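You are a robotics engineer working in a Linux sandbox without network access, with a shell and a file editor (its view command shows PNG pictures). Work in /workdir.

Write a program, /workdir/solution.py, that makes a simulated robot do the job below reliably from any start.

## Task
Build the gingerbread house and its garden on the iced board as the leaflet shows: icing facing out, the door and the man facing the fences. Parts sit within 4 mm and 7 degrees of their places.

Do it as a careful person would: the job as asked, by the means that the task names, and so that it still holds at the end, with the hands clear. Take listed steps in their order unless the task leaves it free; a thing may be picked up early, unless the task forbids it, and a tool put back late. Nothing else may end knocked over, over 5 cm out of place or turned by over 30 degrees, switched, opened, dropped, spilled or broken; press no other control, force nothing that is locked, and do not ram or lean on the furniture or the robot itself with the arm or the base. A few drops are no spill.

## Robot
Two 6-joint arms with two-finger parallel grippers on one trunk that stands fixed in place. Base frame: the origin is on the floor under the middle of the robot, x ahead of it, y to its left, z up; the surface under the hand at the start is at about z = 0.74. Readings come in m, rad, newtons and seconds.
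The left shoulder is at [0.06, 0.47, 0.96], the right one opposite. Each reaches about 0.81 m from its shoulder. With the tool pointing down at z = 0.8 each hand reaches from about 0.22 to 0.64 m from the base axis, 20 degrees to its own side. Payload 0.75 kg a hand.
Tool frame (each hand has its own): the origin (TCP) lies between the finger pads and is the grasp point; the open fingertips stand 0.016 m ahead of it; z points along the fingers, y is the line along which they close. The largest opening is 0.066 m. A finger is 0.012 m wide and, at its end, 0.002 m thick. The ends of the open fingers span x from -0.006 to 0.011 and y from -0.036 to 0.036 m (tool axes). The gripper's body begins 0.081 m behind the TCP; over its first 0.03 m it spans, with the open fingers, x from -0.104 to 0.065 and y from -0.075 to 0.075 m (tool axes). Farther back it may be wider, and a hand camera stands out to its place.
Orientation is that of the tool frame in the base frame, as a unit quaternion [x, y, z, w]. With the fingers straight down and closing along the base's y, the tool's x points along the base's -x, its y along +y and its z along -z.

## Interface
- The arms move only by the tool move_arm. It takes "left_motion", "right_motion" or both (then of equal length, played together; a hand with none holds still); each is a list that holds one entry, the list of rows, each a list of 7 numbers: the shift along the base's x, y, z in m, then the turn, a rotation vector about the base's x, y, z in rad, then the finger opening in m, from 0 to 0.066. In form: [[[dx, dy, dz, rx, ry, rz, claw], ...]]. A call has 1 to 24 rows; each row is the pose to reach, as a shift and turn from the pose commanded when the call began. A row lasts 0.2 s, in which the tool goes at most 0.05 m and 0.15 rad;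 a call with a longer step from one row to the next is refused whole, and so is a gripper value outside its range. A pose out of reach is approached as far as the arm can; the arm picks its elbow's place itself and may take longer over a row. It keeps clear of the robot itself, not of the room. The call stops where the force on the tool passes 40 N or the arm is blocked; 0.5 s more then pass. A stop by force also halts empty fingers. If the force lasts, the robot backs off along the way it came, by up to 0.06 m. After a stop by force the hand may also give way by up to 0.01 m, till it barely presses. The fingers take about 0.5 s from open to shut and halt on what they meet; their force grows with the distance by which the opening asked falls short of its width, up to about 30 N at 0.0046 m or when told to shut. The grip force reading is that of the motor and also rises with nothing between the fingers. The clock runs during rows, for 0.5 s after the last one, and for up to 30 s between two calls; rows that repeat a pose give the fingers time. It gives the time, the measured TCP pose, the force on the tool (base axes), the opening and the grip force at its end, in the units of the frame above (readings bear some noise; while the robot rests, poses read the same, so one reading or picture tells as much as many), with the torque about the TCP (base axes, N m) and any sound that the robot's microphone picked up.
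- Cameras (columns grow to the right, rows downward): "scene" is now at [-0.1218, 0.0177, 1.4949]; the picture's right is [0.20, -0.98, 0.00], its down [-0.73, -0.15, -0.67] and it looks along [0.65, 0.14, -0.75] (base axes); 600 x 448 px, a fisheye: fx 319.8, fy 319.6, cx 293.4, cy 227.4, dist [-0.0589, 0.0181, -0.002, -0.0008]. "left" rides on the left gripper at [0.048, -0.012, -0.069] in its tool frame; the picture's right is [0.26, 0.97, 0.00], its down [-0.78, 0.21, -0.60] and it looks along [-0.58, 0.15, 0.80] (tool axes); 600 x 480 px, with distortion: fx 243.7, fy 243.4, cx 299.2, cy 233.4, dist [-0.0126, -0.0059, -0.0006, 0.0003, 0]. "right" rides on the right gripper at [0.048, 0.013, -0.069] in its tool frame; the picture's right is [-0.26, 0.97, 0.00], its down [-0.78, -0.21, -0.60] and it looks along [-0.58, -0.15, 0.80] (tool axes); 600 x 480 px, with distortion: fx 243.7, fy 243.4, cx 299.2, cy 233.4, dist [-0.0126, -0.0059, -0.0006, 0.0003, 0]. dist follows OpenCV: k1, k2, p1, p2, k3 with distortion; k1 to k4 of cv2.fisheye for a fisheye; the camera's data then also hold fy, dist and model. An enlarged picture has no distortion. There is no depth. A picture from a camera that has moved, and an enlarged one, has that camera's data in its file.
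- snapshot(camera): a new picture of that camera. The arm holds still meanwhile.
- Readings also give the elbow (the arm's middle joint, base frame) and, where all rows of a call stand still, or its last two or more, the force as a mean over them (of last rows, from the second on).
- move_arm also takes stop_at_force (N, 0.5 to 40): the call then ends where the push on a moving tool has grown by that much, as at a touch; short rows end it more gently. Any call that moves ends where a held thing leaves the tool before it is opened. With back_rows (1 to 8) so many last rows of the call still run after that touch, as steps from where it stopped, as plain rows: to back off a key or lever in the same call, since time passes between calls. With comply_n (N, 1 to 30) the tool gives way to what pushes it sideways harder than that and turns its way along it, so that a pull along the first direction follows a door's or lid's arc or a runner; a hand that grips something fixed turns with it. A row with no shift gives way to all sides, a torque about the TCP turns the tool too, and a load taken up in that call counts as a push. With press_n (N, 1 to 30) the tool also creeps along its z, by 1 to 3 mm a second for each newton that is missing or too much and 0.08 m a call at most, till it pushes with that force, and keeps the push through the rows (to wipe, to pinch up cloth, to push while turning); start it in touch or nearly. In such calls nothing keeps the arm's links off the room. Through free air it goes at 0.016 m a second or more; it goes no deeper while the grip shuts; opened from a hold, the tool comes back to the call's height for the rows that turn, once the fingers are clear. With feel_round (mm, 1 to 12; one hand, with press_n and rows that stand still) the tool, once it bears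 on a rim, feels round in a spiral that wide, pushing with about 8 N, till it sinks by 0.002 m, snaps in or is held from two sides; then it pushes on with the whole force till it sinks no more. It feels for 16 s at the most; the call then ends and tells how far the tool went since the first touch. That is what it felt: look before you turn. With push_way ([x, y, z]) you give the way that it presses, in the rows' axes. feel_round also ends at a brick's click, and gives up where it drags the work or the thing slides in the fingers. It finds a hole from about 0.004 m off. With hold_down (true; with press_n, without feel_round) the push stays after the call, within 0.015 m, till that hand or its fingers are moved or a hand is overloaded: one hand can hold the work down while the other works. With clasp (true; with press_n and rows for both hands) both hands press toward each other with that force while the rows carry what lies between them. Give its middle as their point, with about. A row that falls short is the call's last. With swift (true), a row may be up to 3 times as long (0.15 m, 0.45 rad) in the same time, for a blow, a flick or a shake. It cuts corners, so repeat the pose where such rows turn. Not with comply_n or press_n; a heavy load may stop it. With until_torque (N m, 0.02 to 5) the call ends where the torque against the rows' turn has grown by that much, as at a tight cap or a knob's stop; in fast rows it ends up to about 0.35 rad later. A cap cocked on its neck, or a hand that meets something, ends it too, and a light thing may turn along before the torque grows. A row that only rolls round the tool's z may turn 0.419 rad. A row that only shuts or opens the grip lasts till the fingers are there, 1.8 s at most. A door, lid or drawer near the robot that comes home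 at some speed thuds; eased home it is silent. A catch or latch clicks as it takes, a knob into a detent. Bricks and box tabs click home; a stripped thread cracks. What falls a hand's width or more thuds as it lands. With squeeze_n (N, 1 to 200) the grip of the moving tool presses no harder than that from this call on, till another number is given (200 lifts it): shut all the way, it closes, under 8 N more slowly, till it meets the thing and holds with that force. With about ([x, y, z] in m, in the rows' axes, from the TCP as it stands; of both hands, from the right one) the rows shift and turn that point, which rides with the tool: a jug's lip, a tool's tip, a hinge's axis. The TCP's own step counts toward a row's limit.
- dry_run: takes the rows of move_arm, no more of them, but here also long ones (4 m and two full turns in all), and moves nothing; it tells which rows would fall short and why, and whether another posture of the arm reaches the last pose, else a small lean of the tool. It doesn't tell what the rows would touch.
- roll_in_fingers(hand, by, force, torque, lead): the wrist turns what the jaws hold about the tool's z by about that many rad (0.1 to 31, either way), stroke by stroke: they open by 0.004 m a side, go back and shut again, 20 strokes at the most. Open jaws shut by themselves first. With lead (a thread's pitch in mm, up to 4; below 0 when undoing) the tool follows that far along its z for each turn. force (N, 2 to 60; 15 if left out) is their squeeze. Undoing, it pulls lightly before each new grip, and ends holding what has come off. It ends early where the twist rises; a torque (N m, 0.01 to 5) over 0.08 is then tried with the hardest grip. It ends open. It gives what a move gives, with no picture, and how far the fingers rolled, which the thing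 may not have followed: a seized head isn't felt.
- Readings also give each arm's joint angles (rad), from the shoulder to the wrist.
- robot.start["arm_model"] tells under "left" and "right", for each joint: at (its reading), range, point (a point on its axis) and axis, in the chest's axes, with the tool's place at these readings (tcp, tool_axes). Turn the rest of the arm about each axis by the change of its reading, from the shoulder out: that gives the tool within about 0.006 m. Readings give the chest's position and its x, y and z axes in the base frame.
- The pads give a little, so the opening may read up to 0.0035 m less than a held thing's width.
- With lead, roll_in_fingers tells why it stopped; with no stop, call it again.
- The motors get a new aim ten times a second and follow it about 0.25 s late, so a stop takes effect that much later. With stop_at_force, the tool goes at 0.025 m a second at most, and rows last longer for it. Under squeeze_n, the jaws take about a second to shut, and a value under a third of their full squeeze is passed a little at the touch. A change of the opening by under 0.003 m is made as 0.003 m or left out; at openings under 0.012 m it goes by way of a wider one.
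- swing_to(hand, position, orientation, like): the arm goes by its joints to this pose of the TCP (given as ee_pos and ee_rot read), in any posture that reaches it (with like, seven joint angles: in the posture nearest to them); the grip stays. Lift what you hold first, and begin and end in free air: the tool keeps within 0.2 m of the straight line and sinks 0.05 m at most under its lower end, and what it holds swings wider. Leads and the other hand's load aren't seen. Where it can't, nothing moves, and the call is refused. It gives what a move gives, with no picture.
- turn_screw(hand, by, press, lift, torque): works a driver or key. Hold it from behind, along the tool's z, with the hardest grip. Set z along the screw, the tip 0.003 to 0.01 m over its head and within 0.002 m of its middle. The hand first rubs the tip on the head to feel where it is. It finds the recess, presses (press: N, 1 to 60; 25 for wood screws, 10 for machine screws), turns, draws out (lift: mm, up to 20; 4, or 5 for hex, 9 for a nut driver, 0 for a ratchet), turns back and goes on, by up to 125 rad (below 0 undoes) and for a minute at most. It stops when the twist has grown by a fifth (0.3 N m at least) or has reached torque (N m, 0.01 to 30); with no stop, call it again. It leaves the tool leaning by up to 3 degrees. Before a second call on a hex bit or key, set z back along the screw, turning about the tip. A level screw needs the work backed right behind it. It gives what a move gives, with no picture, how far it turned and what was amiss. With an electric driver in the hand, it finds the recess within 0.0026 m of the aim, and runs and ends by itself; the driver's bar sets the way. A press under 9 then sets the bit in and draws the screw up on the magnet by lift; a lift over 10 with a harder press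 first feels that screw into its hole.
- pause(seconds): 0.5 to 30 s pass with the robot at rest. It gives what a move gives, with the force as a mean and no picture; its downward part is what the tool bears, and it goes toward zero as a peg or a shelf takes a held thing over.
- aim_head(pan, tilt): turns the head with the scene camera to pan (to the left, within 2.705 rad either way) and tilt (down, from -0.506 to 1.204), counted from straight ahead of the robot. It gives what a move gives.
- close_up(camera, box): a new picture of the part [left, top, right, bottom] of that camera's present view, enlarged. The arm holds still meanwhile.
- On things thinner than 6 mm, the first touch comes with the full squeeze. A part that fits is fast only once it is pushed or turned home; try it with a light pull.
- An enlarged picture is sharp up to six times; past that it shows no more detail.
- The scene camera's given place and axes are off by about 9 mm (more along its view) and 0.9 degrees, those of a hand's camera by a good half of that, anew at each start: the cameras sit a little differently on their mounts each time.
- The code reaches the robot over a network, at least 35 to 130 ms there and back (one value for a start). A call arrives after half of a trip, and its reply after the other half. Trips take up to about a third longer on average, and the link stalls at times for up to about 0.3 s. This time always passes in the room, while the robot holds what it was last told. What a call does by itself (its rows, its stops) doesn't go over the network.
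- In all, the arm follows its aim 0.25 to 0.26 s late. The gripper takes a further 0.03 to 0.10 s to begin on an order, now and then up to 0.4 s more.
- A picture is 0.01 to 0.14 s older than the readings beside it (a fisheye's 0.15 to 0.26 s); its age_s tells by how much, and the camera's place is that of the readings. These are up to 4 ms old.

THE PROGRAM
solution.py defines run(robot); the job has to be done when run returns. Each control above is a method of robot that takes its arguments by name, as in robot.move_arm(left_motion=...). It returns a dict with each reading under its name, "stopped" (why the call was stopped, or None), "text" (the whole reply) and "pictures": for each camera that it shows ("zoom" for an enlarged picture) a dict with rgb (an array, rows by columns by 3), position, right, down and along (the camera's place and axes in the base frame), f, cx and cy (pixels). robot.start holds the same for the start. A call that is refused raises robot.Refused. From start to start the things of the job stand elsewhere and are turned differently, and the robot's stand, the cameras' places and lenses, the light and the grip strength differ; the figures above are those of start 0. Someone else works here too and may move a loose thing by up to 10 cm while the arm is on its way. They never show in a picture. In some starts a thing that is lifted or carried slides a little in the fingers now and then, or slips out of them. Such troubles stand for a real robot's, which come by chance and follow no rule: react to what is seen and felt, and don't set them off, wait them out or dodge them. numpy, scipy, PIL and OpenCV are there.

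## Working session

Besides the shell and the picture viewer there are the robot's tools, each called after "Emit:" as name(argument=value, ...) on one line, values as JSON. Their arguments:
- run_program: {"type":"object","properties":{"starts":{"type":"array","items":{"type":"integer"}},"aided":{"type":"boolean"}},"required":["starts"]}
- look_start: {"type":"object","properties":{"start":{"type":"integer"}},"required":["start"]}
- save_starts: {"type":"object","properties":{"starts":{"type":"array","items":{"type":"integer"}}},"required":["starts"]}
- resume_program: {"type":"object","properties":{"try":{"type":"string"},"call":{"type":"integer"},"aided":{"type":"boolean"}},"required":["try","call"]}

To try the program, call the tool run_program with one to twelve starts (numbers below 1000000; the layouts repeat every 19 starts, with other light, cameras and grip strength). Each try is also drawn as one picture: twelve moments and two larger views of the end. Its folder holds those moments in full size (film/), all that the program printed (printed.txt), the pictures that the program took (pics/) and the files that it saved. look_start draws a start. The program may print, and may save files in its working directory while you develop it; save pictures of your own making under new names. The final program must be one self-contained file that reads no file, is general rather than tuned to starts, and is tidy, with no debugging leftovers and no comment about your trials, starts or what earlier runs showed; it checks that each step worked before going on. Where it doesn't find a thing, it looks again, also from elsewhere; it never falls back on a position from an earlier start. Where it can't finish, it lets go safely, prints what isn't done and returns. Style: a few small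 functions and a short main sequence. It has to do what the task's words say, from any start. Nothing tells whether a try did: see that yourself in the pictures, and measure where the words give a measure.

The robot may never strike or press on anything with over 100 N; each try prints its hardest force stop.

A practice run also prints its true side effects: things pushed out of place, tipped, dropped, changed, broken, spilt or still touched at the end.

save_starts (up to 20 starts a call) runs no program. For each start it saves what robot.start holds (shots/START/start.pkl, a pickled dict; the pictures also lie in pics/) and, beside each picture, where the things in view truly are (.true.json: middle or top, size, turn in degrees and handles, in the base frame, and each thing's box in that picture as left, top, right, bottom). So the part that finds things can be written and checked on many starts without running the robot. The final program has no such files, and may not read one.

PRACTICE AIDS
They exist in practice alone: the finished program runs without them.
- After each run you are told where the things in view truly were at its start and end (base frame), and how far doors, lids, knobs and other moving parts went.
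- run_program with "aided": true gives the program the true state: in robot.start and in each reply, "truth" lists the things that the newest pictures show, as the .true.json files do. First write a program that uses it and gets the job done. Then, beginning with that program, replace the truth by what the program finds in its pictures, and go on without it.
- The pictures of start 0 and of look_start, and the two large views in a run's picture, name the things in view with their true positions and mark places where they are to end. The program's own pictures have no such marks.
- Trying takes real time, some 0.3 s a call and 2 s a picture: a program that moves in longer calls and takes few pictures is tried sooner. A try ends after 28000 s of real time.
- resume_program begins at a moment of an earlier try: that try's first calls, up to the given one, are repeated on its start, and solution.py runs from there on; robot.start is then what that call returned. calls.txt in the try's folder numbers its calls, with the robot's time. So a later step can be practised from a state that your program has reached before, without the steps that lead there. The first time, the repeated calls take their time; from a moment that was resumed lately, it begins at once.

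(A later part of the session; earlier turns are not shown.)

```bash
cd /workdir; cat src/c_eye.py src/d_arm.py
```

```text
# ---------------------------------------------------------------- matching solids to a picture

GRAIN = 0.5 * MM  # the models are no finer than this, however near a camera comes
Match = namedtuple('Match', 'twist information share count size')


def tint(colours):
    """Hue and saturation in two numbers that hardly change with shade, and the brightness."""
    c = np.asarray(colours, np.float32) + np.float32(12)
    total = c[..., 0] + c[..., 1] + c[..., 2]
    return (c[..., 0] - c[..., 1]) / total, (c[..., 1] - c[..., 2]) / total, total


def alike(seen, colours):
    """How well colours match, from 0 to 1."""
    (a, b, light), (a0, b0, light0) = tint(seen), tint(colours)
    variance = np.maximum(0.06 ** 2, 0.27 ** 2 * (a0 ** 2 + b0 ** 2))
    return np.exp(-((a - a0) ** 2 + (b - b0) ** 2) / (2 * variance) - np.log(light / light0) ** 2 / (2 * 0.4 ** 2))


def tint_miss(seen, own, other):
    """How ill colours fit one side of an edge, where they may be mixed with some of the other side's."""
    (a, b, _), (a0, b0, _), (a1, b1, _) = tint(seen), tint(own[:, None]), tint((0.6 * own + 0.4 * other)[:, None])
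    da, db = a1 - a0, b1 - b0
    t = np.clip(((a - a0) * da + (b - b0) * db) / (da * da + db * db + 1e-6), -0.3, 1)
    return ((a - a0 - t * da) ** 2 + (b - b0 - t * db) ** 2) / (2 * 0.07 ** 2)


def without_stripes(colours):
    """Makes red count as white."""
    red = np.clip(colours @ np.float32([1, -3, 2]), 0, np.maximum(colours[..., 0] - colours[..., 1], 0))
    return colours + red[..., None] * np.float32([0, 1, 1])


def render(solids, eye, rays):
    """The depth, the shaded colour and the plain colour that solids (solid, pose) give along rays from the eye."""
    depth, shade, paint = np.full(len(rays), 9.0), np.ones(len(rays)), np.tile(np.array(WALL, float), (len(rays), 1))
    for solid, T in solids:
        d, normal, colour = solid.cast(apply(inv(T), eye), rays @ T[:3, :3])
        hit = d < depth
        depth[hit], shade[hit], paint[hit] = d[hit], 0.65 + 0.7 * (normal[hit] @ T[2, :3]).clip(-0.2, 0.5), colour[hit]
    return depth, shade[:, None] * paint, paint


class View:
    """An undistorted picture. T is the camera's pose; solids (owner: solid, pose) is what is expected in it."""

    def __init__(self, picture, camera):
        self.camera, self.T, self.solids = camera, camera.T, {}
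        self.f, self.c = picture['f'], np.array([picture['cx'], picture['cy']])
        self.image = picture['rgb'].astype(np.float32)
        self.size = np.array(self.image.shape[1::-1])
        self.blurred, self.gain = {}, np.ones(3)

    def grid(self, step):
        return np.stack(np.meshgrid(*(np.arange(0.0, n, step) for n in self.size)), -1)

    def project(self, points):
        return points[..., :2] / np.maximum(points[..., 2:], 1e-3) * self.f + self.c

    def rays(self, pixels):
        return np.concatenate([(pixels - self.c) / self.f, np.ones((*pixels.shape[:-1], 1))], -1) @ self.T[:3, :3].T

    def ground(self, pixels, height=0.0):
        """The points at this height over the table that show at these pixels."""
        rays = self.rays(pixels)
        return self.T[:3, 3] + rays * (TABLE + height - self.T[2, 3]) / np.minimum(rays[..., 2:], -0.05)

    def read(self, pixels, blur):
        """The picture's colours at these pixels, free of the camera's colour cast."""
        if blur not in self.blurred:
            self.blurred[blur] = cv2.GaussianBlur(self.image, (0, 0), blur)
        found = cv2.remap(self.blurred[blur], pixels.astype(np.float32), None, cv2.INTER_LINEAR,
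                          borderMode=cv2.BORDER_REPLICATE)
        return found / self.gain.astype(np.float32)

    def expect(self, pixels):
        layers = render(self.solids.values(), self.T[:3, 3], self.rays(pixels.reshape(-1, 2)))
        return [layer.reshape(pixels.shape[:-1] + layer.shape[1:]) for layer in layers]

    def balance(self):
        """Finds the camera's brightness and colour cast from the things that fill this and its earlier pictures."""
        pixels = self.grid(16)
        (depth, colour, _), seen = self.expect(pixels), self.read(pixels, 1.5) * self.gain
        ratio = np.log((seen + 1) / (colour + 1))[(depth < 9) & (colour.max(-1) > 70) & (seen.max(-1) > 55)]
        if len(ratio) > 50:
            self.camera.gains.append(np.exp(np.median(ratio - ratio[:, 1:2], 0) + np.median(ratio[:, 1])))
        self.gain = np.median(self.camera.gains[-9:], 0)


class Outline:
    """Marks on the edges that a thing shows at the pose T: their pixels and normals, the colours on both sides,
    and how they move with a twist of the thing, in the camera's frame (drift) and in the picture (flow)."""

    def __init__(self, view, thing, T, most):
        self.view, self.kind = view, thing.kind
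        solid = view.solids[thing][0]
        view.solids[thing] = solid, T
        local = inv(view.T) @ T
        ends = solid.lines(inv(local)[:3, 3])
        a, b = (apply(local, solid.corners[ends[:, k]]) for k in (0, 1))
        length = norm(b - a) * view.f / np.maximum(np.minimum(a[:, 2], b[:, 2]), 0.05)
        total = np.cumsum(length)
        run = np.arange(1, total[-1], max(3.0, total[-1] / 6000))
        edge = np.searchsorted(total, run)
        points = b[edge] + ((total[edge] - run) / length[edge])[:, None] * (a - b)[edge]
        pixels = view.project(points)
        normals = unit(view.project(points + 1e-3 * (b - a)[edge]) - pixels)[:, ::-1] * (1, -1)
        normals *= np.maximum(1, GRAIN * view.f / points[:, 2:].clip(0.05))
        keep = np.flatnonzero((points[:, 2] > 0.02) & np.all((pixels > 4) & (pixels < view.size - 5), 1))
        keep = keep[::len(keep) // (4 * most) + 1]
        keep = keep[view.expect(pixels[keep])[0] > points[keep, 2] - 0.4 * MM]
        across = np.array([[-1], [1]]) * normals[keep, None]
        depths, sides, paints = view.expect(pixels[keep, None] + 0.8 * across)
        crowded = norm(view.expect(pixels[keep, None] + 2.2 * across)[2] - paints).max(1) > 35
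        if len(keep):  # where the background isn't as expected, it is taken as it is seen
            seen = view.read(pixels[keep, None] + 5 * across, 1.5)
            strange = (depths > points[keep, 2:] + 15 * MM) & (np.maximum(alike(seen, sides), alike(seen, sides[:, ::-1])) < 0.3)
            sides[strange] = paints[strange] = seen[strange]
        strong = np.flatnonzero((norm(sides[:, 1] - sides[:, 0]) > 35) & ~crowded)
        strong = strong[np.linspace(0, len(strong) - 1, min(most, len(strong))).astype(int)]
        self.pixels, self.normals, self.sides = pixels[keep[strong]], normals[keep[strong]], sides[strong]
        self.trust = np.where(norm(paints[strong, 1] - paints[strong, 0]) > 35, 1, 0.3)  # shade alone is a poor guide
        self.span = norm(self.normals) * points[keep[strong], 2] / view.f
        self.points = apply(inv(local), points[keep[strong]])
        self.move(T)

    def move(self, T):
        local = inv(self.view.T) @ T
        self.seen = p = apply(local, self.points)
        self.pixels = self.view.project(p)
        shift = np.broadcast_to(local[:3, :3], (len(p), 3, 3))
        self.drift = np.concatenate([shift, np.cross(self.points[:, None], shift)], 2)
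        self.flow = (self.drift[:, :2] - p[:, :2, None] / p[:, 2:, None] * self.drift[:, 2:]) * self.view.f / p[:, 2:, None]

    def likeness(self, pixels, blur):
        """For each mark (rows) at each of its trial pixels (columns): the step in colour, and its worth from 0 to 1."""
        seen = [self.view.read(pixels + s * (1.0 + blur) * self.normals[:, None], blur) for s in (-1, 1)]
        if self.kind is CANDY:
            seen = [without_stripes(colours) for colours in seen]
        wanted = (self.sides[:, 1] - self.sides[:, 0]).astype(np.float32)
        step = ((seen[1] - seen[0]) @ (wanted / norm(wanted)[:, None])[:, :, None])[..., 0]
        miss = sum(tint_miss(seen[k], self.sides[:, k], self.sides[:, 1 - k]) for k in (0, 1)) if self.kind else 0
        return step, np.clip(step / (0.45 * norm(wanted)[:, None]), 0, 1) * np.exp(-miss)

    def edges(self, reach):
        """Each mark's three likeliest edges along its normal: their offsets, in lengths of the normal, and their worth."""
        t = np.arange(-reach - 1, reach + 2.0)
        step, worth = self.likeness(self.pixels[:, None] + t[:, None] * self.normals[:, None], 0.6)
        left, mid, right = step[:, :-2], step[:, 1:-1], step[:, 2:]
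        worth = np.where((mid > left) & (mid >= right) & (mid > 9), worth[:, 1:-1], 0)
        offsets = t[1:-1] + np.clip(0.5 * (left - right) / np.minimum(left - 2 * mid + right, -1e-6), -0.5, 0.5)
        order = np.argsort(-worth, axis=1)[:, :3]
        return np.take_along_axis(offsets, order, 1), np.take_along_axis(worth, order, 1)


def rough_fit(outline, prior):
    """Slides an outline over the picture as far as the prior allows, coarse to fine; returns the best twist."""
    root = np.linalg.cholesky(prior)
    _, sizes, modes = np.linalg.svd((outline.flow @ root).reshape(-1, 6) / np.sqrt(len(outline.flow)), full_matrices=False)
    moves = (outline.drift @ root @ modes.T).transpose(0, 2, 1).astype(np.float32)

    def value_of(trials, blur):
        pixels = outline.view.project(outline.seen[:, None].astype(np.float32) + trials.astype(np.float32) @ moves)
        return outline.trust @ outline.likeness(pixels, blur)[1] * (1 - 0.012 * (trials ** 2).sum(1))

    def search(start, free, reach, blur):
        steps = [np.arange(-(n := int(min(reach, 3.3 * s) / (1.3 * blur))), n + 1) * 1.3 * blur / s if k in free else [0]
                 for k, s in enumerate(sizes + 1e-9)]
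        trials = start + np.array(list(itertools.product(*steps)))
        trials = trials[norm(trials) < max(3.6, norm(start) + 0.5)]
        return trials, np.concatenate([value_of(batch, blur) for batch in np.array_split(trials, len(trials) // 2000 + 1)])

    coarse = int(np.clip(sizes[0] / 5, 1, 8))
    trials, worth = search(np.zeros(6), (0, 1, 2) if sizes[2] > 1.5 * coarse else (0, 1), 30 * coarse, coarse)
    rivals = []
    while len(rivals) < 4 and (worth.max() > 0 or not rivals):
        best = trials[worth.argmax()] if rivals else np.zeros(6)
        worth[norm((trials - best) * sizes) < 3 * coarse] = 0
        for blur in sorted({coarse, (coarse + 1) // 2, (coarse + 3) // 4, 1}, reverse=True):
            for free in (0, 1, 2), (3, 4, 5), (0, 1, 2):
                near, value = search(best, free, 4 * blur, blur)
                best = near[value.argmax()]
        rivals.append((value.max(), tuple(best)))
    return root @ modes.T @ max(rivals)[1]


def fit(view, thing, T, prior):
    """Fits a thing to the picture, from the pose T on. The match holds the twist from there, the information
    about it, the share of the marks that were found, their number, and the outline's size in pixels."""
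    outline, stiffness = Outline(view, thing, T, 160), inv(prior)
    x = rough_fit(outline, prior) if len(outline.points) >= 15 else np.zeros(6)
    for reach, widths in (8, (4, 3, 2, 1.5)), (4, (1.5, 1, 0.8)), (3, (0.8, 0.7)):
        if reach > 3:
            outline = Outline(view, thing, T @ nudge(x), 450)
        if len(outline.points) < 15:
            return Match(x, np.zeros((6, 6)), 0.0, len(outline.points), 0.0)
        outline.move(T @ nudge(x))
        offsets, worth = outline.edges(reach)
        J, change = np.einsum('ij,ijk->ik', outline.normals, outline.flow) / norm(outline.normals)[:, None] ** 2, np.zeros(6)
        say = outline.trust / np.maximum(1, outline.trust.sum() * (1 / 70 + (0.3 * GRAIN / outline.span) ** 2))
        for width in np.repeat(widths, 2):
            miss = offsets - (J @ change)[:, None]
            weight = worth / (1 + (miss / width) ** 2) ** 2
            pick = np.arange(len(J)), weight.argmax(1)
            weighted = J.T * weight[pick] * say / max(1, width) ** 2
            information = weighted @ J
            change = np.linalg.solve(information + stiffness, weighted @ offsets[pick] - stiffness @ x)
        x = twist_of(nudge(x) @ nudge(change))
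    found = (np.abs(miss[pick]) < 1.3) & (worth[pick] > 0.15)
    return Match(x, information, np.average(found, weights=outline.trust), len(found), norm(outline.pixels.std(0)))


class Search:
    """Seeks a group of solids (solid, pose within the group) among the colours that nothing known explains."""

    def __init__(self, view, group, step):
        self.view, self.group, self.step, pixels = view, group, step, view.grid(step)
        self.radius = max(solid.radius for solid, _ in group)
        self.palette = 0.9 * np.unique(np.vstack([solid.colours for solid, _ in group]), axis=0)
        self.depth, expected, _ = view.expect(pixels)
        seen, leaflets = view.read(pixels, 0.4 * step), [item for item in view.solids.values() if item[0] is LEAFLET.look]
        printed = render(leaflets, view.T[:3, 3], view.rays(pixels).reshape(-1, 3))[0].reshape(self.depth.shape)
        usual = np.where(printed <= self.depth.clip(max=8), 1, alike(seen, expected))
        if any(solid is CANDY.look for solid, _ in group):
            seen = without_stripes(seen)
        self.gains = alike(seen[..., None, :], self.palette) - usual[..., None]

    def cells(self, points):
        """The rows and columns of the grid in which points show, and whether they do."""
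        local = apply(inv(self.view.T), points)
        index = (self.view.project(local) / self.step).round().astype(int)
        inside = index.clip(0, np.array(self.depth.shape[::-1]) - 1)
        u, v = inside[..., 0], inside[..., 1]
        return v, u, (u == index[..., 0]) & (v == index[..., 1]) & (self.depth[v, u] > local[..., 2] - 25 * MM)

    def explains(self, T, shifts, n):
        """How much the group explains at the pose T with each of these shifts: in all, and of what shows of it.
        It is sampled by n x n rays."""
        eye, middle = self.view.T[:3, 3], apply(T @ self.group[0][1], self.group[0][0].centre)
        across = np.linspace(-1.1, 1.1, n) * self.radius
        offsets = np.stack(np.meshgrid(across, across), -1).reshape(-1, 2) @ axes(middle - eye, self.view.T[:3, 1])[:, :2].T
        rays = middle - eye + offsets
        depth, colour, _ = render([(solid, T @ local) for solid, local in self.group], eye, rays)
        v, u, shown = self.cells((eye + rays * depth[:, None])[depth < 9] + shifts[:, None])
        gain = (self.gains[v, u, alike(colour[depth < 9, None], self.palette).argmax(1)] * shown).sum(1)
        return gain, gain / (shown.sum(1) + 3)

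    def spots(self, rests, table):
        """The likeliest spots for the group, of those on the table."""
        spots = table_spots(table, self.radius / 6)
        v, u, shown = self.cells(spots + self.group[0][0].centre[2].clip(0.008, 0.012) * Z)
        blur = 0.4 * self.radius * self.view.f / norm(spots.mean(0) - self.view.T[:3, 3]) / self.step
        hints = [cv2.GaussianBlur(gain.clip(0.2), (0, 0), blur)[v, u] * shown for gain in self.gains.transpose(2, 0, 1)]
        spots = spots[np.unique([np.argsort(-hint)[:500] for hint in hints])]
        middle = spots.mean(0)
        gain = np.max([self.explains(pose(middle) @ S @ rest, spots - middle, 26)[0] for S in SPINS for rest in rests[:3]], 0)
        while gain.max() > 2:
            yield (spot := spots[gain.argmax()])
            gain[norm(spots - spot) < 0.8 * self.radius] = 0

    def poses(self, spot, rests):
        """The likeliest poses of the group near a spot."""
        def best(poses, reach, n):
            shifts = np.stack(np.meshgrid(*[np.linspace(-reach, reach, n) * self.radius] * 2, [0]), -1).reshape(-1, 3)
            found = [(T, *self.explains(T, shifts, 40)) for T in poses]
            return sorted(((gain[k] * lowness(self.group[0][0], T), share[k], pose(shifts[k]) @ T)
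                           for T, gain, share in found for k in [gain.argmax()]), key=lambda item: -item[0])

        fine = []
        for *_, T in best([pose(spot) @ S @ rest for S in SPINS for rest in rests], 0.6, 13)[:5]:
            pivot = pose(apply(T, self.group[0][0].centre))
            fine.append(best(pivot @ turn(2, np.arange(-9, 10, 3) * DEG) @ inv(pivot) @ T, 0.12, 9)[0])
        fine.sort(key=lambda item: -item[0])
        return [T for gain, share, T in fine[:3] if gain > 0.8 * fine[0][0] and share > 0.22]


def lowness(solid, T):
    """A weight that favours the lower of two poses that look the same."""
    return np.exp(-8 * (apply(T, solid.centre)[2] - TABLE))


def table_spots(table, spacing, margin=0.0):
    """A grid of spots on the table's top that lie `margin` inside its edge."""
    grid = [np.arange(table.low[0, k] + 0.3 * spacing, table.high[0, k], spacing) for k in (0, 1)]
    spots, sides = np.stack(np.meshgrid(*grid, [TABLE]), -1).reshape(-1, 3), table.planes[np.abs(table.planes[:, 2]) < 0.5]
    return spots[(spots @ sides[:, :3].T + sides[:, 3]).max(1) < -margin]


# ---------------------------------------------------------------- what the robot believes

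class Belief:
    """A Kalman filter over the errors of all frames."""

    def __init__(self):
        self.frames, self.P = [], np.zeros((0, 0))

    def between(self, camera, thing):
        """How the errors twist a thing as the camera sees it, and that twist's covariance."""
        H = adjoint(inv(thing.T)) @ (thing.jacobian() - camera.jacobian())
        return H, H @ self.P @ H.T

    def update(self, H, information, pull, final):
        gain = self.P @ H.T @ inv(np.eye(6) + information @ H @ self.P @ H.T)
        for frame in self.frames:
            frame.correct(gain[frame.index] @ pull)
        if final:
            self.P = self.P - gain @ information @ H @ self.P
            self.P = (self.P + self.P.T) / 2


class Frame:
    """A pose that is estimated in its parent's frame. doubt is the covariance of its error, a twist in its own
    axes; slack is that of what may happen to it unseen."""

    def __init__(self, belief, parent=None, local=HERE, doubt=0, kind=None):
        self.belief, self.kind, self.index = belief, kind, slice(len(belief.P), len(belief.P) + 6)
        belief.frames.append(self)
        belief.P = np.pad(belief.P, (0, 6))
        self.put(parent, local, doubt)
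        self.known = kind is None

    def put(self, parent, local, doubt, slack=0):
        self.parent, self.local, self.slack, self.known = parent, local, slack, True
        self.belief.P[self.index] = self.belief.P[:, self.index] = 0
        self.belief.P[self.index, self.index] = doubt

    @property
    def T(self):
        return self.parent.T @ self.local if self.parent else self.local

    def twists(self):
        return adjoint(self.T)

    def jacobian(self):
        J = self.parent.jacobian() if self.parent else np.zeros((6, len(self.belief.P)))
        J[:, self.index] = self.twists()
        return J

    def correct(self, change):
        self.local = self.local @ nudge(change)

    def fade(self, keep, doubt):
        """Forgets a part of the error that was found, which is new each time."""
        P = self.belief.P
        P[self.index] *= keep
        P[:, self.index] *= keep
        P[self.index, self.index] += (1 - keep ** 2) * doubt
        self.local = nudge(keep * twist_of(self.local))


# ---------------------------------------------------------------- the arms

AXES = 2, 1, 1, 2, 1, 2
LINKS = at(), at(), at(60, 0, 300), at(z=300), at(), at()
WRIST = at(z=199.7)
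MASSES = ((0.79, 1, at(20, 0, 200)), (0.32, 2, at(z=105)), (0.41, 2, at(z=250)), (0.115, 4, at(z=47)), (0.75, 5, at(-12, 0, 100)))
LOWER, UPPER = np.array([-3, -1.7, 0.5, -2.6, 0.25, -2.95]), np.array([3, 1.2, 2.8, 2.6, 2.1, 2.95])
LEVERS = np.array([0.7, 0.7, 0.5, 0.25, 0.25, 0.15])  # about how far each joint moves the hand, a radian
PLAY = np.array([0.13, 0.24, 0.15, 0.08, 0.13, 0.12]) * DEG  # how far friction lets an unloaded joint trail its aim
DROOP = np.array([0, 0.146, 0.126, 0.65, 0.32, 0.66]) * DEG  # how far each joint yields, a newton metre
WOBBLE = spread(0.8, 0.45, at(z=-150))  # the part of the hand's error that changes with the posture
WIDE, SQUEEZE = 66, 5  # mm and N; a harder grip dents the biscuits


def camera_pose(picture):
    return pose(picture['position'], axes(picture['along'], picture['down']))


def strain(q):
    """How near joint angles are to their limits; infinite beyond them."""
    room = np.minimum(q - LOWER, UPPER - q)
    return np.where((room > 0).all(-1), 2 * (np.clip(1 - room / 0.5, 0, 1) ** 2).sum(-1), np.inf)


class Arm(Frame):
    """The tool's frame as the joint angles q give it; its errors are those of the joints' readings."""

    def __init__(self, robot, belief, name, side):
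        base = Frame(belief, None, HERE, spread(3, (0.3, 0.3, 0.4), at(450, 0, 800)))
        super().__init__(belief, base, HERE, np.diag(np.array([1.5, 0.7, 0.7, 3, 2, 4]) * DEG) ** 2)
        self.robot, self.name, self.side, self.offsets, self.way = robot, name, side, np.zeros(6), np.zeros(6)
        self.shoulder, self.signs = at(60, 470 * side, 960), np.array([-side, 1, 1, -side, 1, -side])
        self.note(robot.start)
        self.hand = Frame(belief, self, HERE, WOBBLE)
        self.camera = Frame(belief, self.hand, inv(self.local) @ camera_pose(robot.start['pictures'][name]), spread((3.5, 3.5, 5.5), 0.5))
        self.camera.name, self.camera.gains = name, [np.ones(3)]
        self.palm, self.lens = palm(side)
        self.aim, self.claw, self.load = self.rest(self.q)[0], min(self.gap, WIDE), None
        self.home = self.angles(pose((0.22, 0.62 * side, 1.08), axes(-Z, Y)))

    def chain(self, q):
        """The frames of the six joints and of the tool."""
        frames = [self.shoulder]
        for k in range(6):
            frames.append(frames[-1] @ LINKS[k] @ turn(AXES[k], self.signs[k] * q[..., k]))
        return frames[1:] + [frames[-1] @ WRIST]

    def angles(self, T):
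        """The joint angles that put the tool at T; not numbers where it is out of reach."""
        x, y, z = np.moveaxis((inv(self.shoulder) @ T @ inv(WRIST))[..., :3, 3], -1, 0)
        upper, fore, kink = np.hypot(0.06, 0.3), 0.3, np.arctan2(0.06, 0.3)
        cosine = (x * x + y * y + z * z - upper ** 2 - fore ** 2) / (2 * upper * fore)
        bend, heading = np.arccos(np.where(np.abs(cosine) <= 1, cosine, np.nan)), np.arctan2(y, x)
        lean = np.arctan2(np.hypot(x, y), z) - np.arctan2(fore * np.sin(bend), upper + fore * np.cos(bend))
        M = turn(1, -lean - bend) @ turn(2, -heading) @ T
        return self.signs * np.stack([heading, lean - kink, bend + kink, np.arctan2(M[..., 1, 2], M[..., 0, 2]),
                                      np.arccos(M[..., 2, 2].clip(-1, 1)), np.arctan2(M[..., 2, 1], -M[..., 2, 0])], -1)

    def solve(self, T):
        """The readings of the joints with which the hand is truly at T."""
        return self.angles(inv(self.parent.T) @ T @ inv(self.hand.local)) - self.offsets

    def true_chain(self, q):
        return [self.parent.T @ T for T in self.chain(q + self.offsets)]

    def pivots(self, frames):
        """A point on each joint's axis, and that axis."""
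        return np.array([T[:3, 3] for T in frames[:6]]), np.array([s * T[:3, k] for T, k, s in zip(frames, AXES, self.signs)])

    def twists(self):
        points, ways = self.pivots(self.true_chain(self.q))
        return np.vstack([np.cross(points, ways).T, ways.T])

    def correct(self, change):
        self.offsets = self.offsets + change
        self.local = self.chain(self.q + self.offsets)[-1]

    def rest(self, q):
        """The aim with which their weight alone would leave the joints at q, and how far friction lets them trail it."""
        frames = self.chain(q)
        points, ways = self.pivots(frames)
        droop = DROOP * sum((np.cross((frames[k] @ centre)[:3, 3] - points, -9.81 * mass * Z) * ways).sum(1) * (np.arange(6) <= k)
                            for mass, k, centre in MASSES)
        return q - droop, PLAY + 0.5 * np.abs(droop)

    def bodies(self, q, gap):
        """The arm's solids with their poses at these joint angles; the fingers come first."""
        frames = self.true_chain(q)
        hand = frames[6] @ self.hand.local
        return [(fingers(round(gap)), hand), (self.lens, hand), (self.palm, hand), (FOREARM, frames[2]), (UPPER_ARM, frames[1])]

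    def note(self, reply):
        read = pose(reply[self.name + '_ee_pos'], Rotation.from_quat(reply[self.name + '_ee_rot']).as_matrix())
        joints = np.delete(reply[self.name + '_joint angles'], 2)
        q = self.angles(read)
        self.q, self.gap = q if np.abs(q - joints).max() < 0.05 else joints, reply[self.name + '_finger_gap'] / MM
        self.correct(0)

    def play(self, aims, touching, **options):
        """Sends rows that aim at these joint angles. In free air, where the joints stop tells what they truly aim at."""
        before, start = self.q, self.chain(self.aim)[-1]
        rows = [[*map(float, step_between(start, T)), float(self.claw * MM)] for T in self.chain(aims)[-1]]
        reply = self.robot.move_arm(**{self.name + '_motion': [rows]}, **options)
        self.note(reply)
        (free, play), moved, self.aim = self.rest(self.q), self.q - before, aims[-1]
        self.hand.fade(np.exp(-(np.abs(moved) @ LEVERS / 0.4) ** 2), WOBBLE)
        if reply['stopped']:
            self.aim = free
            raise Trouble(f'the {self.name} arm stopped: {reply["stopped"]}')
        if not touching:
            seen = np.where(np.abs(moved) > 1 * DEG, free + play * np.sign(self.way), np.clip(self.aim, free - play, free + play))
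            self.aim = self.aim + 0.3 * np.clip(seen - self.aim, -0.7 * DEG, 0.7 * DEG)

    def drive(self, path, pause, touching=False):
        """Goes through these joint angles, one a row, aiming past them by what friction and weight take away.
        The first rows only take up the joints' play."""
        steps, aims = np.diff([self.q, *path], axis=0), []
        for q, step in zip([self.q] * pause + list(path), [steps[0]] * pause + list(steps)):
            free, play = self.rest(q)
            self.way = np.where(np.abs(step) * LEVERS * len(path) > 0.25 * MM, np.sign(step), self.way)
            aims.append(free + play * self.way)
        for chunk in np.array_split(aims, (len(aims) + 23) // 24):
            self.play(chunk, touching or len(aims) > 24)

    def sweep(self, goal):
        """Moves by the joints, slowing down toward the end."""
        path = np.linspace(self.q, goal, 200)
        tool = self.chain(path)[-1]
        rows = np.cumsum([max(norm(s[:3]) / 0.034, norm(s[3:]) / 0.11) for s in map(step_between, tool, tool[1:])])
        n = int(rows[-1] + 0.8) + 1
        shares = np.cumsum([*[1] * (n - 1), 0.3])
        self.drive(path[1:][np.searchsorted(rows, shares / shares[-1] * rows[-1]).clip(max=198)], 1)

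    def glide(self, T, pace, touching=False):
        """Moves the hand in a straight line, by `pace` mm a row."""
        start = self.hand.T
        step = step_between(start, T)
        n = int(max(norm(step[:3]), 0.2 * norm(step[3:])) / (pace * MM)) + 1
        path = self.solve(np.array([blend(start, T, k / n) for k in range(1, n + 1)]))
        if not np.abs(np.diff([self.q, *path], axis=0)).max() < 0.5 or path[:, 2].min() < 0.4:
            raise Trouble(f'the {self.name} arm can\'t reach')
        self.drive(path, 2, touching)

    def settle(self, T, frame, within, tries=3):
        """Glides to T through free air, and corrects till the hand misses it by no more than `within`:
        mm along the axes of the frame, and degrees."""
        def miss():
            error = twist_of(inv(frame) @ self.hand.T @ inv(T) @ frame)
            return np.abs(np.r_[error[:3] / MM, norm(error[3:]) / DEG] / within).max()

        for _ in range(tries):
            if miss() > 1:
                self.glide(T, 6)
        if miss() > 3:
            raise Trouble(f'something holds the {self.name} hand back')

    def grip(self, gap):
        self.claw = gap
        self.play(self.aim[None], True, squeeze_n=SQUEEZE)
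```

```bash
cd /workdir; cat src/e_world.py src/f_plan.py
```

```text
# ---------------------------------------------------------------- looking and finding

GROUND = Solid([(box(100, 1300, -1100, 1100, 700, TABLE / MM), CLOTH)])
WINDOW_SIZE = spread(5, 6)  # how far off a pose may be that was found by its colours


class World:
    def __init__(self, robot):
        self.robot, self.belief, self.table = robot, Belief(), GROUND
        self.arms = Arm(robot, self.belief, 'left', 1), Arm(robot, self.belief, 'right', -1)
        self.scene = Frame(self.belief)
        self.scene.name, self.scene.gains, self.lenses = 'scene', [np.ones(3)], robot.start['pictures']
        self.things = []
        self.board, self.leaflet = self.add(BOARD), self.add(LEAFLET)
        self.stands = [self.add(kind) for kind in STANDS]
        for stand in self.stands:
            for kind, local in STANDS[stand.kind]:
                lay(self.add(kind), stand, local, 0.4)
        self.loose = [self.add(kind) for kind in LOOSE]

    def add(self, kind):
        self.things.append(Frame(self.belief, kind=kind))
        return self.things[-1]

    def present(self):
        """The things whose places are known."""
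        return [thing for thing in self.things if thing.known and (thing.parent is None or thing.parent.known)]

    def carried_by(self, thing):
        return [other for other in self.things if other.parent is thing and other.known]

    def holder(self, part):
        return next((arm for arm in self.arms if arm.load is part), None)

    def other(self, arm):
        return self.arms[arm is self.arms[0]]

    def obstacles(self, *but, arms=()):
        things = [(thing.kind.core, thing.T) for thing in self.present() if thing not in but]
        return [(GROUND, HERE), (TRUNK, HERE), *things, *(body for arm in arms for body in arm.bodies(arm.q, arm.gap))]

    def stage(self, view):
        """Tells a view where its camera and all things are believed to be."""
        view.T, view.solids = view.camera.T, {thing: (thing.kind.look, thing.T) for thing in self.present()}
        view.solids.update(table=(self.table, HERE), trunk=(TRUNK, HERE))
        for arm in self.arms:
            bodies = arm.bodies(arm.q, arm.gap)
            view.solids.update({(arm, k): body for k, body in enumerate(bodies[:1] if view.camera is arm.camera else bodies)})
            view.solids[arm.hand] = fingers(round(arm.gap), 1), arm.hand.T

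    def picture(self, camera, points, margin=0.0):
        """A view that is enlarged on these points and `margin` metres around them."""
        lens = self.lenses[camera.name]
        size, p = np.array(lens['rgb'].shape[1::-1]), apply(inv(camera.T), points)
        angle = np.arctan2(norm(p[:, :2]), p[:, 2]).clip(max=1.25)
        radius = angle * (1 + lens['dist'][0] * angle ** 2) if lens.get('model') == 'fisheye' else np.tan(angle)
        pixels = unit(p[:, :2]) * radius[:, None] * lens['f'] + (lens['cx'], lens['cy'])
        rim = 6 + margin * lens['f'] / norm(p).mean()
        low, high = (pixels.min(0) - rim).clip(0, size), (pixels.max(0) + rim).clip(0, size)
        half = ((high - low) / 2).clip(max(45, (high - low).max() / 4, 0.11 * lens['f'] / norm(p).mean()), size / 2)
        middle = ((low + high) / 2).clip(half, size - half)
        reply = self.robot.close_up(camera=camera.name, box=[int(v) for v in (*(middle - half), *(middle + half))])
        view = View(reply['pictures']['zoom'], camera)
        self.stage(view)
        view.balance()
        return view


def corners(*things):
    return np.vstack([apply(thing.T, thing.kind.core.corners) for thing in things])


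def middle_of(thing):
    return apply(thing.T, thing.kind.core.centre)


def upright(thing, T):
    """The frame at the middle of a thing at T that has the base's axes, as seen from the thing."""
    return pose(thing.kind.core.corners.mean(0), T[:3, :3].T)


def lay(part, support, local, doubt):
    """Notes that a part now rests on a support, or on the table."""
    middle = upright(part, support.T @ local if support else local)
    part.put(support, local, spread(doubt, 1.5 * doubt, middle), spread(3.5 * doubt, 4.5 * doubt, middle))


def evidence(doubt, information, pull):
    """How well a prior of this covariance explains a measurement, as a logarithm."""
    mix = np.eye(6) + information @ doubt
    return (pull @ doubt @ np.linalg.solve(mix, pull) - np.linalg.slogdet(mix)[1]) / 2


def search_room(world, view, thing, window):
    """The covariance of the twist over which a thing is sought in a view."""
    prior = world.belief.between(view.camera, thing)[1] + thing.slack + spread(0.3, 0.2)
    return prior if window is None else inv(inv(prior) + inv(window))


def measure(world, view, thing, window=None):
    """Matches a thing to a view and learns from it. Tells whether it is there, or None if it can't show."""
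    for last in False, True:
        world.stage(view)
        prior = search_room(world, view, thing, window)
        match = fit(view, thing, thing.T, prior)
        if match.count < 30 or match.share < 0.5:
            return None if match.count < 60 else False
        centre = view.solids[thing][0].centre
        sight = apply(inv(thing.T), view.T[:3, 3]) - centre
        bias = spread((0.05, 0.05, 0.15 * norm(sight) / match.size / MM), 0.1, pose(centre, axes(sight, (0.3, 0.9, 0.1))))
        if thing.kind and thing.kind.round:
            bias += spread(0, (0, 0, 1000))
        soften = inv(np.eye(6) + match.information @ bias)
        information, pull = soften @ match.information, soften @ (match.information + inv(prior)) @ match.twist
        H, doubt = world.belief.between(view.camera, thing)
        if evidence(doubt + thing.slack, information, pull) > evidence(doubt, information, pull) + 2:
            world.belief.P[thing.index, thing.index] += thing.slack
        last = last or (norm(apply(nudge(match.twist), centre) - centre) < 3 * MM and norm(match.twist[3:]) < 2 * DEG)
        world.belief.update(H, information, pull, last)
        if last:
            return True


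def look(world, camera, *things, around=()):
    """Takes a picture of the last of these things and measures them all. Tells of each whether it is there."""
    doubt = world.belief.between(camera, things[-1])[1]
    margin = 12 * MM + 2 * np.sqrt(np.trace(doubt[:3, :3]))
    view = world.picture(camera, np.vstack([corners(things[-1]), *around]), margin)
    return [measure(world, view, thing) for thing in things]


def try_poses(world, view, thing, poses, put):
    """Puts a thing at the one of these poses that matches the view best; tells whether it is there."""
    def share(T):
        put(thing, T)
        world.stage(view)
        return fit(view, thing, thing.T, search_room(world, view, thing, WINDOW_SIZE)).share * lowness(thing.kind.core, thing.T)

    put(thing, max(poses, key=share) if len(poses) > 1 else poses[0])
    return bool(measure(world, view, thing, WINDOW_SIZE))


def put_loose(thing, T):
    doubt = ((80, 80, 0.3), (0.1, 0.1, 20)) if thing.kind.steady else ((80, 80, 4), (8, 8, 20))
    thing.put(None, T, spread(*doubt, upright(thing, T)), spread((3, 3, 0), (0, 0, 3), upright(thing, T)))


def raised(world, view, thing, T):
    """The pose that looks like T from the camera and doesn't lie within another thing."""
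    sight = unit(view.T[:3, 3] - apply(T, thing.kind.core.centre))
    poses = np.array([pose(sight * step * MM) @ T for step in range(0, 60, 3)])
    return T if thing.kind.steady else poses[np.argmax(clearance(thing.kind.core, poses, world.obstacles(thing)[2:], MM) > -2 * MM)]


def is_double(world, view, thing):
    """Tells whether a thing was matched to the picture of a known thing of its kind."""
    sight = unit(middle_of(thing) - view.T[:3, 3])
    return any(norm(np.cross(sight, middle_of(other) - view.T[:3, 3])) < 12 * MM
               for other in world.present() if other.kind is thing.kind and other is not thing)


def seek(world, wide, thing, tries=3):
    """Seeks a lost thing, with what it carries, in a wide view and in close-ups of the likeliest spots."""
    members = [thing, *world.carried_by(thing)]
    group = [(member.kind.look, HERE if member is thing else member.local) for member in members]
    thing.known = False
    world.stage(wide)
    search = Search(wide, group, 2)
    for spot in itertools.islice(search.spots(thing.kind.rests, world.table), tries):
        view = world.picture(wide.camera, spot[None], 1.5 * search.radius)
        poses = [raised(world, view, thing, T) for T in Search(view, group, 3).poses(spot, thing.kind.rests)]
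        thing.known = bool(poses) and try_poses(world, view, thing, poses, put_loose) and not is_double(world, view, thing)
        if thing.known:
            return True
    return False


def overview(world):
    """A view of the whole table from the head; the table's outline is taken from it."""
    view = world.picture(world.scene, np.array([(0.22, y, TABLE) for y in (-0.72, 0, 0.72)] + [(0.85, 0, 1.1)]))
    pixels = view.grid(2)
    ground, seen = view.ground(pixels), view.read(pixels, 1.5) * view.gain
    middle = seen[(np.abs(ground[..., :2] - (0.55, 0)) < (0.25, 0.55)).all(-1)]
    blueness = np.log((middle[:, 2] + 20) / (middle[:, 0] + 20))
    view.gain = np.median(middle[blueness > np.quantile(blueness, 0.6)], 0) / CLOTH
    world.scene.gains = [view.gain] * 9
    cloth = (alike(seen / view.gain, CLOTH) > 0.6) & (tint(seen / view.gain)[2] > 250)
    _, labels, sizes, _ = cv2.connectedComponentsWithStats(cv2.erode(cloth.astype(np.uint8), np.ones((3, 3))))
    top = ground[np.isin(labels, np.flatnonzero(sizes[:, 4] > 0.1 * sizes[1:, 4].max())[1:]), :2] / MM
    outline = cv2.approxPolyDP(cv2.convexHull(top.astype(np.float32)), 8, True)[:, 0]
    world.table = Solid([([(x, y, TABLE / MM - z) for x, y in outline for z in (0, 25)], CLOTH)])
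    return view


# ---------------------------------------------------------------- planning

BACK = at(z=-60)  # from a grip to where the open hand hovers before it
HAND_OVER, STOP_OVER = 5, 4  # what these cost, in the measure of strain
Grips = namedtuple('Grips', 'poses pinches gaps costs swaps')


def opening(pinch):
    return min(WIDE, round(pinch.width) + 9)


def pads(pinch):
    """Where a pinch's point lies in the tool's frame."""
    return at(finger_middle(TIP - pinch.depth), 0, TIP - pinch.depth)


@functools.cache
def grips_of(kind):
    """The hand's poses on a part, with their pinches, openings and costs, and the cost of a hand-over between any two."""
    poses, pinches = [], []
    for pinch in kind.pinches:
        frames = [pose(np.array(pinch.point) * MM, axes(np.cross(pinch.axis, Y if pinch.axis[1] ** 2 < 0.4 else X), s * pinch.axis))
                  for s in (1, -1)]
        for lean in (0, 5, -5) if kind in (DOOR, WINDOW) and pinch.axis is Y and pinch.point[2] > 50 else (0,):
            hands = np.vstack([T @ turn(1, np.arange(0, 360, 15) * DEG) @ turn(0, lean * DEG) @ inv(pads(pinch)) for T in frames])
            free = clearance(palm(1)[0], hands, [(kind.core, HERE)], 9 * MM) > 8 * MM
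            for back, need in (0, 1), (15, 1), (35, 1), (60, 10):
                free &= clearance(fingers(opening(pinch)), hands @ at(z=-back), [(kind.core, HERE)], 11 * MM) > need * MM
            poses.append(hands[free])
            pinches += [pinch._replace(cost=pinch.cost + 0.6 * abs(lean))] * free.sum()
    poses = np.vstack(poses)
    swaps = np.min([swap_costs(S @ poses, poses) for S in kind.turns[::len(kind.turns) // 5 + 1]], 0)
    return Grips(poses, pinches, np.array([*map(opening, pinches)]), np.array([pinch.cost for pinch in pinches]), swaps)


def swap_costs(given, taken):
    """The cost of a hand-over between any two of these poses of the hands, judged by a few balls along each hand."""
    balls = np.array([(3, 10, 7), (2, -6, 12), (0, -30, 20), (0, -58, 26), (0, -110, 60), (50, -88, 22), (-85, -118, 42)]) * MM
    a, b = (apply(poses, np.insert(balls[:, :2], 1, 0, axis=1)) for poses in (given, taken))
    room = functools.reduce(np.minimum, (cdist(a[:, i], b[:, j]) - balls[i, 2] - balls[j, 2]
                                         for i, j in itertools.product(range(len(balls)), repeat=2)))
    return np.where(room > 5 * MM, HAND_OVER + 2 * np.clip(1 - room / (20 * MM), 0, 1), np.inf)


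def room_of(arm, q, gap, obstacles, within, load=None):
    """How near the arm comes to the obstacles at each of these joint angles; its bulky parts need 6 mm more."""
    (claws, hands), *bulk = arm.bodies(q, gap)
    room = clearance(claws, hands, obstacles, within)
    if load:
        room = clearance(load.kind.core, hands @ load.local, obstacles, within, room)
    for solid, poses in bulk[:3]:
        room = clearance(solid, poses, obstacles, within + 6 * MM, room + 6 * MM) - 6 * MM
    return room


def stance_costs(arm, way, gaps, obstacles):
    """The cost of gripping or letting go at each of the hand's poses way[0], with the hover behind it and the way from it."""
    hands = way[0]
    stops = [hands, hands @ BACK, way[-1], hands @ at(z=-25), *way[1:-1]]
    q = arm.solve(np.array(stops))
    costs = np.where(np.abs(q - q[0]).max((0, 2)) < 1.2, strain(q).max(0), np.inf)
    for gap in np.unique(gaps):
        worst = np.full(len(hands), np.inf)
        for k, need in enumerate([1, 6, 4] + [1] * (len(stops) - 3)):
            live = np.flatnonzero((gaps == gap) & np.isfinite(costs) & (worst > 0))
            worst[live] = np.minimum(worst[live], room_of(arm, q[k, live], gap, obstacles, (need + 7) * MM) / MM - need)
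        costs += np.where(worst > 0, 3 * np.clip(1 - worst / 7, 0, 1) ** 2, np.inf)
    return costs


def grip_costs(world, part, way, arm, poses, gaps):
    """For each grip (columns) and each of the part's turns (rows): the cost of an arm's using it along the part's way."""
    hands = way[:, None, None] @ part.kind.turns[:, None] @ poses
    costs = stance_costs(arm, hands.reshape(len(way), -1, 4, 4), np.tile(gaps, hands.shape[1]), world.obstacles(part))
    return costs.reshape(hands.shape[1:3])


def bearers(world, place):
    """The gables, if the place hangs on them."""
    on_house = place.kind in (SIDE, ROOF, CANDY) and abs(place.local[1, 3] - 35 * MM) < MM
    return [part for part in world.carried_by(world.board) if part.kind in (DOOR, WINDOW)] if on_house else []


def footing(world, place):
    """The frame in which a place is given: the board's, but a place between the gables follows them as they lean."""
    gables, shift = bearers(world, place), 0
    if len(gables) == 2:
        height = 60 * MM if place.kind is SIDE else 90 * MM
        shift = np.clip(np.mean([apply(part.local, height * Z)[1] for part in gables]) - 35 * MM, -2.5 * MM, 2.5 * MM)
    return world.board.T @ pose(shift * Y)


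def free_places(world, part):
    """Places where a part can be put down for a while: the board's front yard for a roof, and spots on the table."""
    yard = clearance(ROOF.core, (world.board.T @ YARD.local)[None], world.obstacles(part, world.board), 0.01)
    yield [YARD] if part.kind is ROOF and yard > 4 * MM else []
    reach = part.kind.core.radius
    spots = np.array([pose(spot) for spot in table_spots(world.table, 0.03, 0.7 * reach + 0.01)])
    disc = Solid([(lathe(0, 0, [(reach / MM, 2), (reach / MM, 30)], 12), CLOTH)])
    spots = spots[clearance(disc, spots, world.obstacles(part)[1:], 0.02) > 10 * MM]
    ease = [np.abs(norm(spots[:, :2, 3] - arm.shoulder[:2, 3]) - 0.42) for arm in world.arms]
    best = {cost.argmin() for cost in (*ease, np.maximum(*ease))} if len(spots) else ()
    yield [straight(part.kind, inv(world.board.T) @ spots[k] @ S @ part.kind.rests[0], 5) for k in best for S in SPINS[:12:3]]


def costs_to_go(world, part, goals, stops):
    """For each arm and grip: what it costs to get the part from there to one of the goals. Also the stops, each
    with the cost of going on from it."""
    def stances(place):
        way = footing(world, place) @ place.way
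        return np.array([grip_costs(world, part, way, arm, grips.poses, grips.gaps).min(0) for arm in world.arms])

    grips = grips_of(part.kind)
    final, between = np.min([stances(goal) + goal.cost for goal in goals], 0), [stances(stop) for stop in stops]
    value = final + grips.costs
    for _ in range(2):
        stops = [stop._replace(cost=STOP_OVER + (costs + value).min()) for stop, costs in zip(stops, between)]
        handed = (grips.swaps + value[::-1, None]).min(2)
        value = grips.costs + np.min([final, handed, *(costs + stop.cost for costs, stop in zip(between, stops))], 0)
    return value, stops


def meeting(world, part, giver, grip):
    """The giver's joint angles for handing the part to the other arm in this grip, or None."""
    taker, grips = world.other(giver), grips_of(part.kind)
    given, best = inv(part.local), (np.inf, None)
    obstacles = world.obstacles(part)
    for S in part.kind.turns[::len(part.kind.turns) // 12 + 1]:
        taken = S @ grips.poses[grip]
        hands = np.array([part.local @ taken @ at(z=-back) for back in (0, 20, 40, 60)])
        own = [(solid, HERE) for solid in (fingers(opening(giver.pinch)), giver.lens, giver.palm)]
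        if min(clearance(solid, hands, own, 0.01).min() for solid in (fingers(grips.gaps[grip]), taker.lens, taker.palm)) < 3 * MM:
            continue
        across = given[:3, 2] - taken[:3, 2]
        frame = pose(part.kind.core.centre, axes(across, given[:3, 2] + taken[:3, 2] + 0.1 * given[:3, 0]))
        poses = np.array([pose((x, y, z), axes(-giver.side * Y + tilt * X, X)) @ R @ inv(frame) for R in SPINS[::2]
                          for x in (0.33, 0.41) for y in (-0.06, 0, 0.06) for z in (0.93, 0.98, 1.04) for tilt in (0, 0.4, -0.4)])
        q = [arm.solve(poses @ T) for arm, T in ((giver, given), (giver, given @ BACK), (taker, taken), (taker, taken @ BACK))]
        costs = sum(map(strain, q)) + 12 * (poses @ frame)[:, 2, 3] + 0.3 * np.abs(q[0] - giver.q) @ LEVERS
        costs[~(np.maximum(np.abs(q[0] - q[1]), np.abs(q[2] - q[3])).max(1) < 1)] = np.inf
        for k in np.argsort(costs)[:60]:
            if costs[k] < best[0] and all(room_of(arm, angles[k, None], 30, obstacles, 0.03, part if angles is q[0] else None) > 0.025
                                          for arm, angles in zip((giver, giver, taker, taker), q)):
                best = costs[k], (q[0][k], taken)
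    return best[1]


def route(world, arm, goal):
    """Joint angles by which an arm gets to the goal. It keeps the clearer of all things, the farther it is from both ends."""
    obstacles, ends = world.obstacles(arm.load, arms=[world.other(arm)]), np.array([arm.q, goal])
    gap = arm.gap if arm.load else max(arm.gap, arm.claw)
    spare = room_of(arm, ends, gap, obstacles, 0.03, arm.load)

    def free(q):
        need = (np.minimum(0.7 * spare, spare - MM) + 0.1 * np.abs(q[:, None] - ends) @ LEVERS).min(1).clip(max=0.022)
        return room_of(arm, q, gap, obstacles, 0.025, arm.load) >= need

    chance, hands = np.random.default_rng(0), arm.true_chain(ends)[-1]
    nodes = [arm.home, *arm.solve(hands @ BACK), *arm.solve(at(z=60) @ hands), *arm.solve(at(z=120) @ hands)]
    nodes += [end + (0, -up, out * up, 0, 0, 0) for end in (*ends, ends.mean(0)) for up in (0.1, 0.2, 0.35, 0.6) for out in (0, 0.7)]
    for count in 0, 15, 100:
        nodes += [chance.normal(end, (0.3, 0.3, 0.3, 0.3, 0.3, 0.2)) - (0, 0.2, 0, 0, 0, 0) for end in (*ends, ends.mean(0)) for _ in range(count)]
        q = np.array([node for node in nodes if np.isfinite(strain(node))])
        q = np.vstack([ends, q[free(q)]])
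        lengths, passed = np.abs(q[:, None] - q) @ LEVERS + 0.1, set()
        for _ in range(150):
            before, path = dijkstra(lengths, indices=1, return_predecessors=True)[1], [0]
            while path[-1] >= 0:
                path.append(before[path[-1]])
            if len(path) == 2:
                break
            for a, b in itertools.pairwise(path[:-1]):
                if (a, b) not in passed and not free(np.linspace(q[a], q[b], int(lengths[a, b] / 0.02))).all():
                    lengths[a, b] = lengths[b, a] = np.inf
                    break
                passed.add((a, b))
            else:
                return q[path[1:-1]]
    raise Trouble(f'no way for the {arm.name} arm')


def travel(world, arm, goal):
    if np.abs(goal - arm.q) @ LEVERS > 0.004:
        for q in route(world, arm, goal):
            arm.sweep(q)


def park(world, *arms):
    for arm in arms:
        if np.abs(arm.q - arm.home).max() > 0.1:
            travel(world, arm, arm.home)


def viewpoints(world, arm, target, distance, room):
    """Joint angles from which an arm's camera sees a point past the fingertips, the easiest first."""
    sights = [turn(2, heading) @ turn(1, (90 + slope) * DEG) @ S for heading in np.arange(0, 360, 30) * DEG
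              for slope in (45, 62, 80) for S in SPINS[::4]]
    q = arm.solve(pose(target) @ np.array(sights) @ at(z=-distance / MM) @ turn(0, -18 * DEG) @ inv(arm.camera.local))
    q = q[strain(q) < 1.5]
    q = q[room_of(arm, q, WIDE, world.obstacles(arm.load), room + MM, arm.load) > room]
    return q[np.argsort(strain(q) + 0.3 * np.abs(q - arm.q) @ LEVERS)]
```

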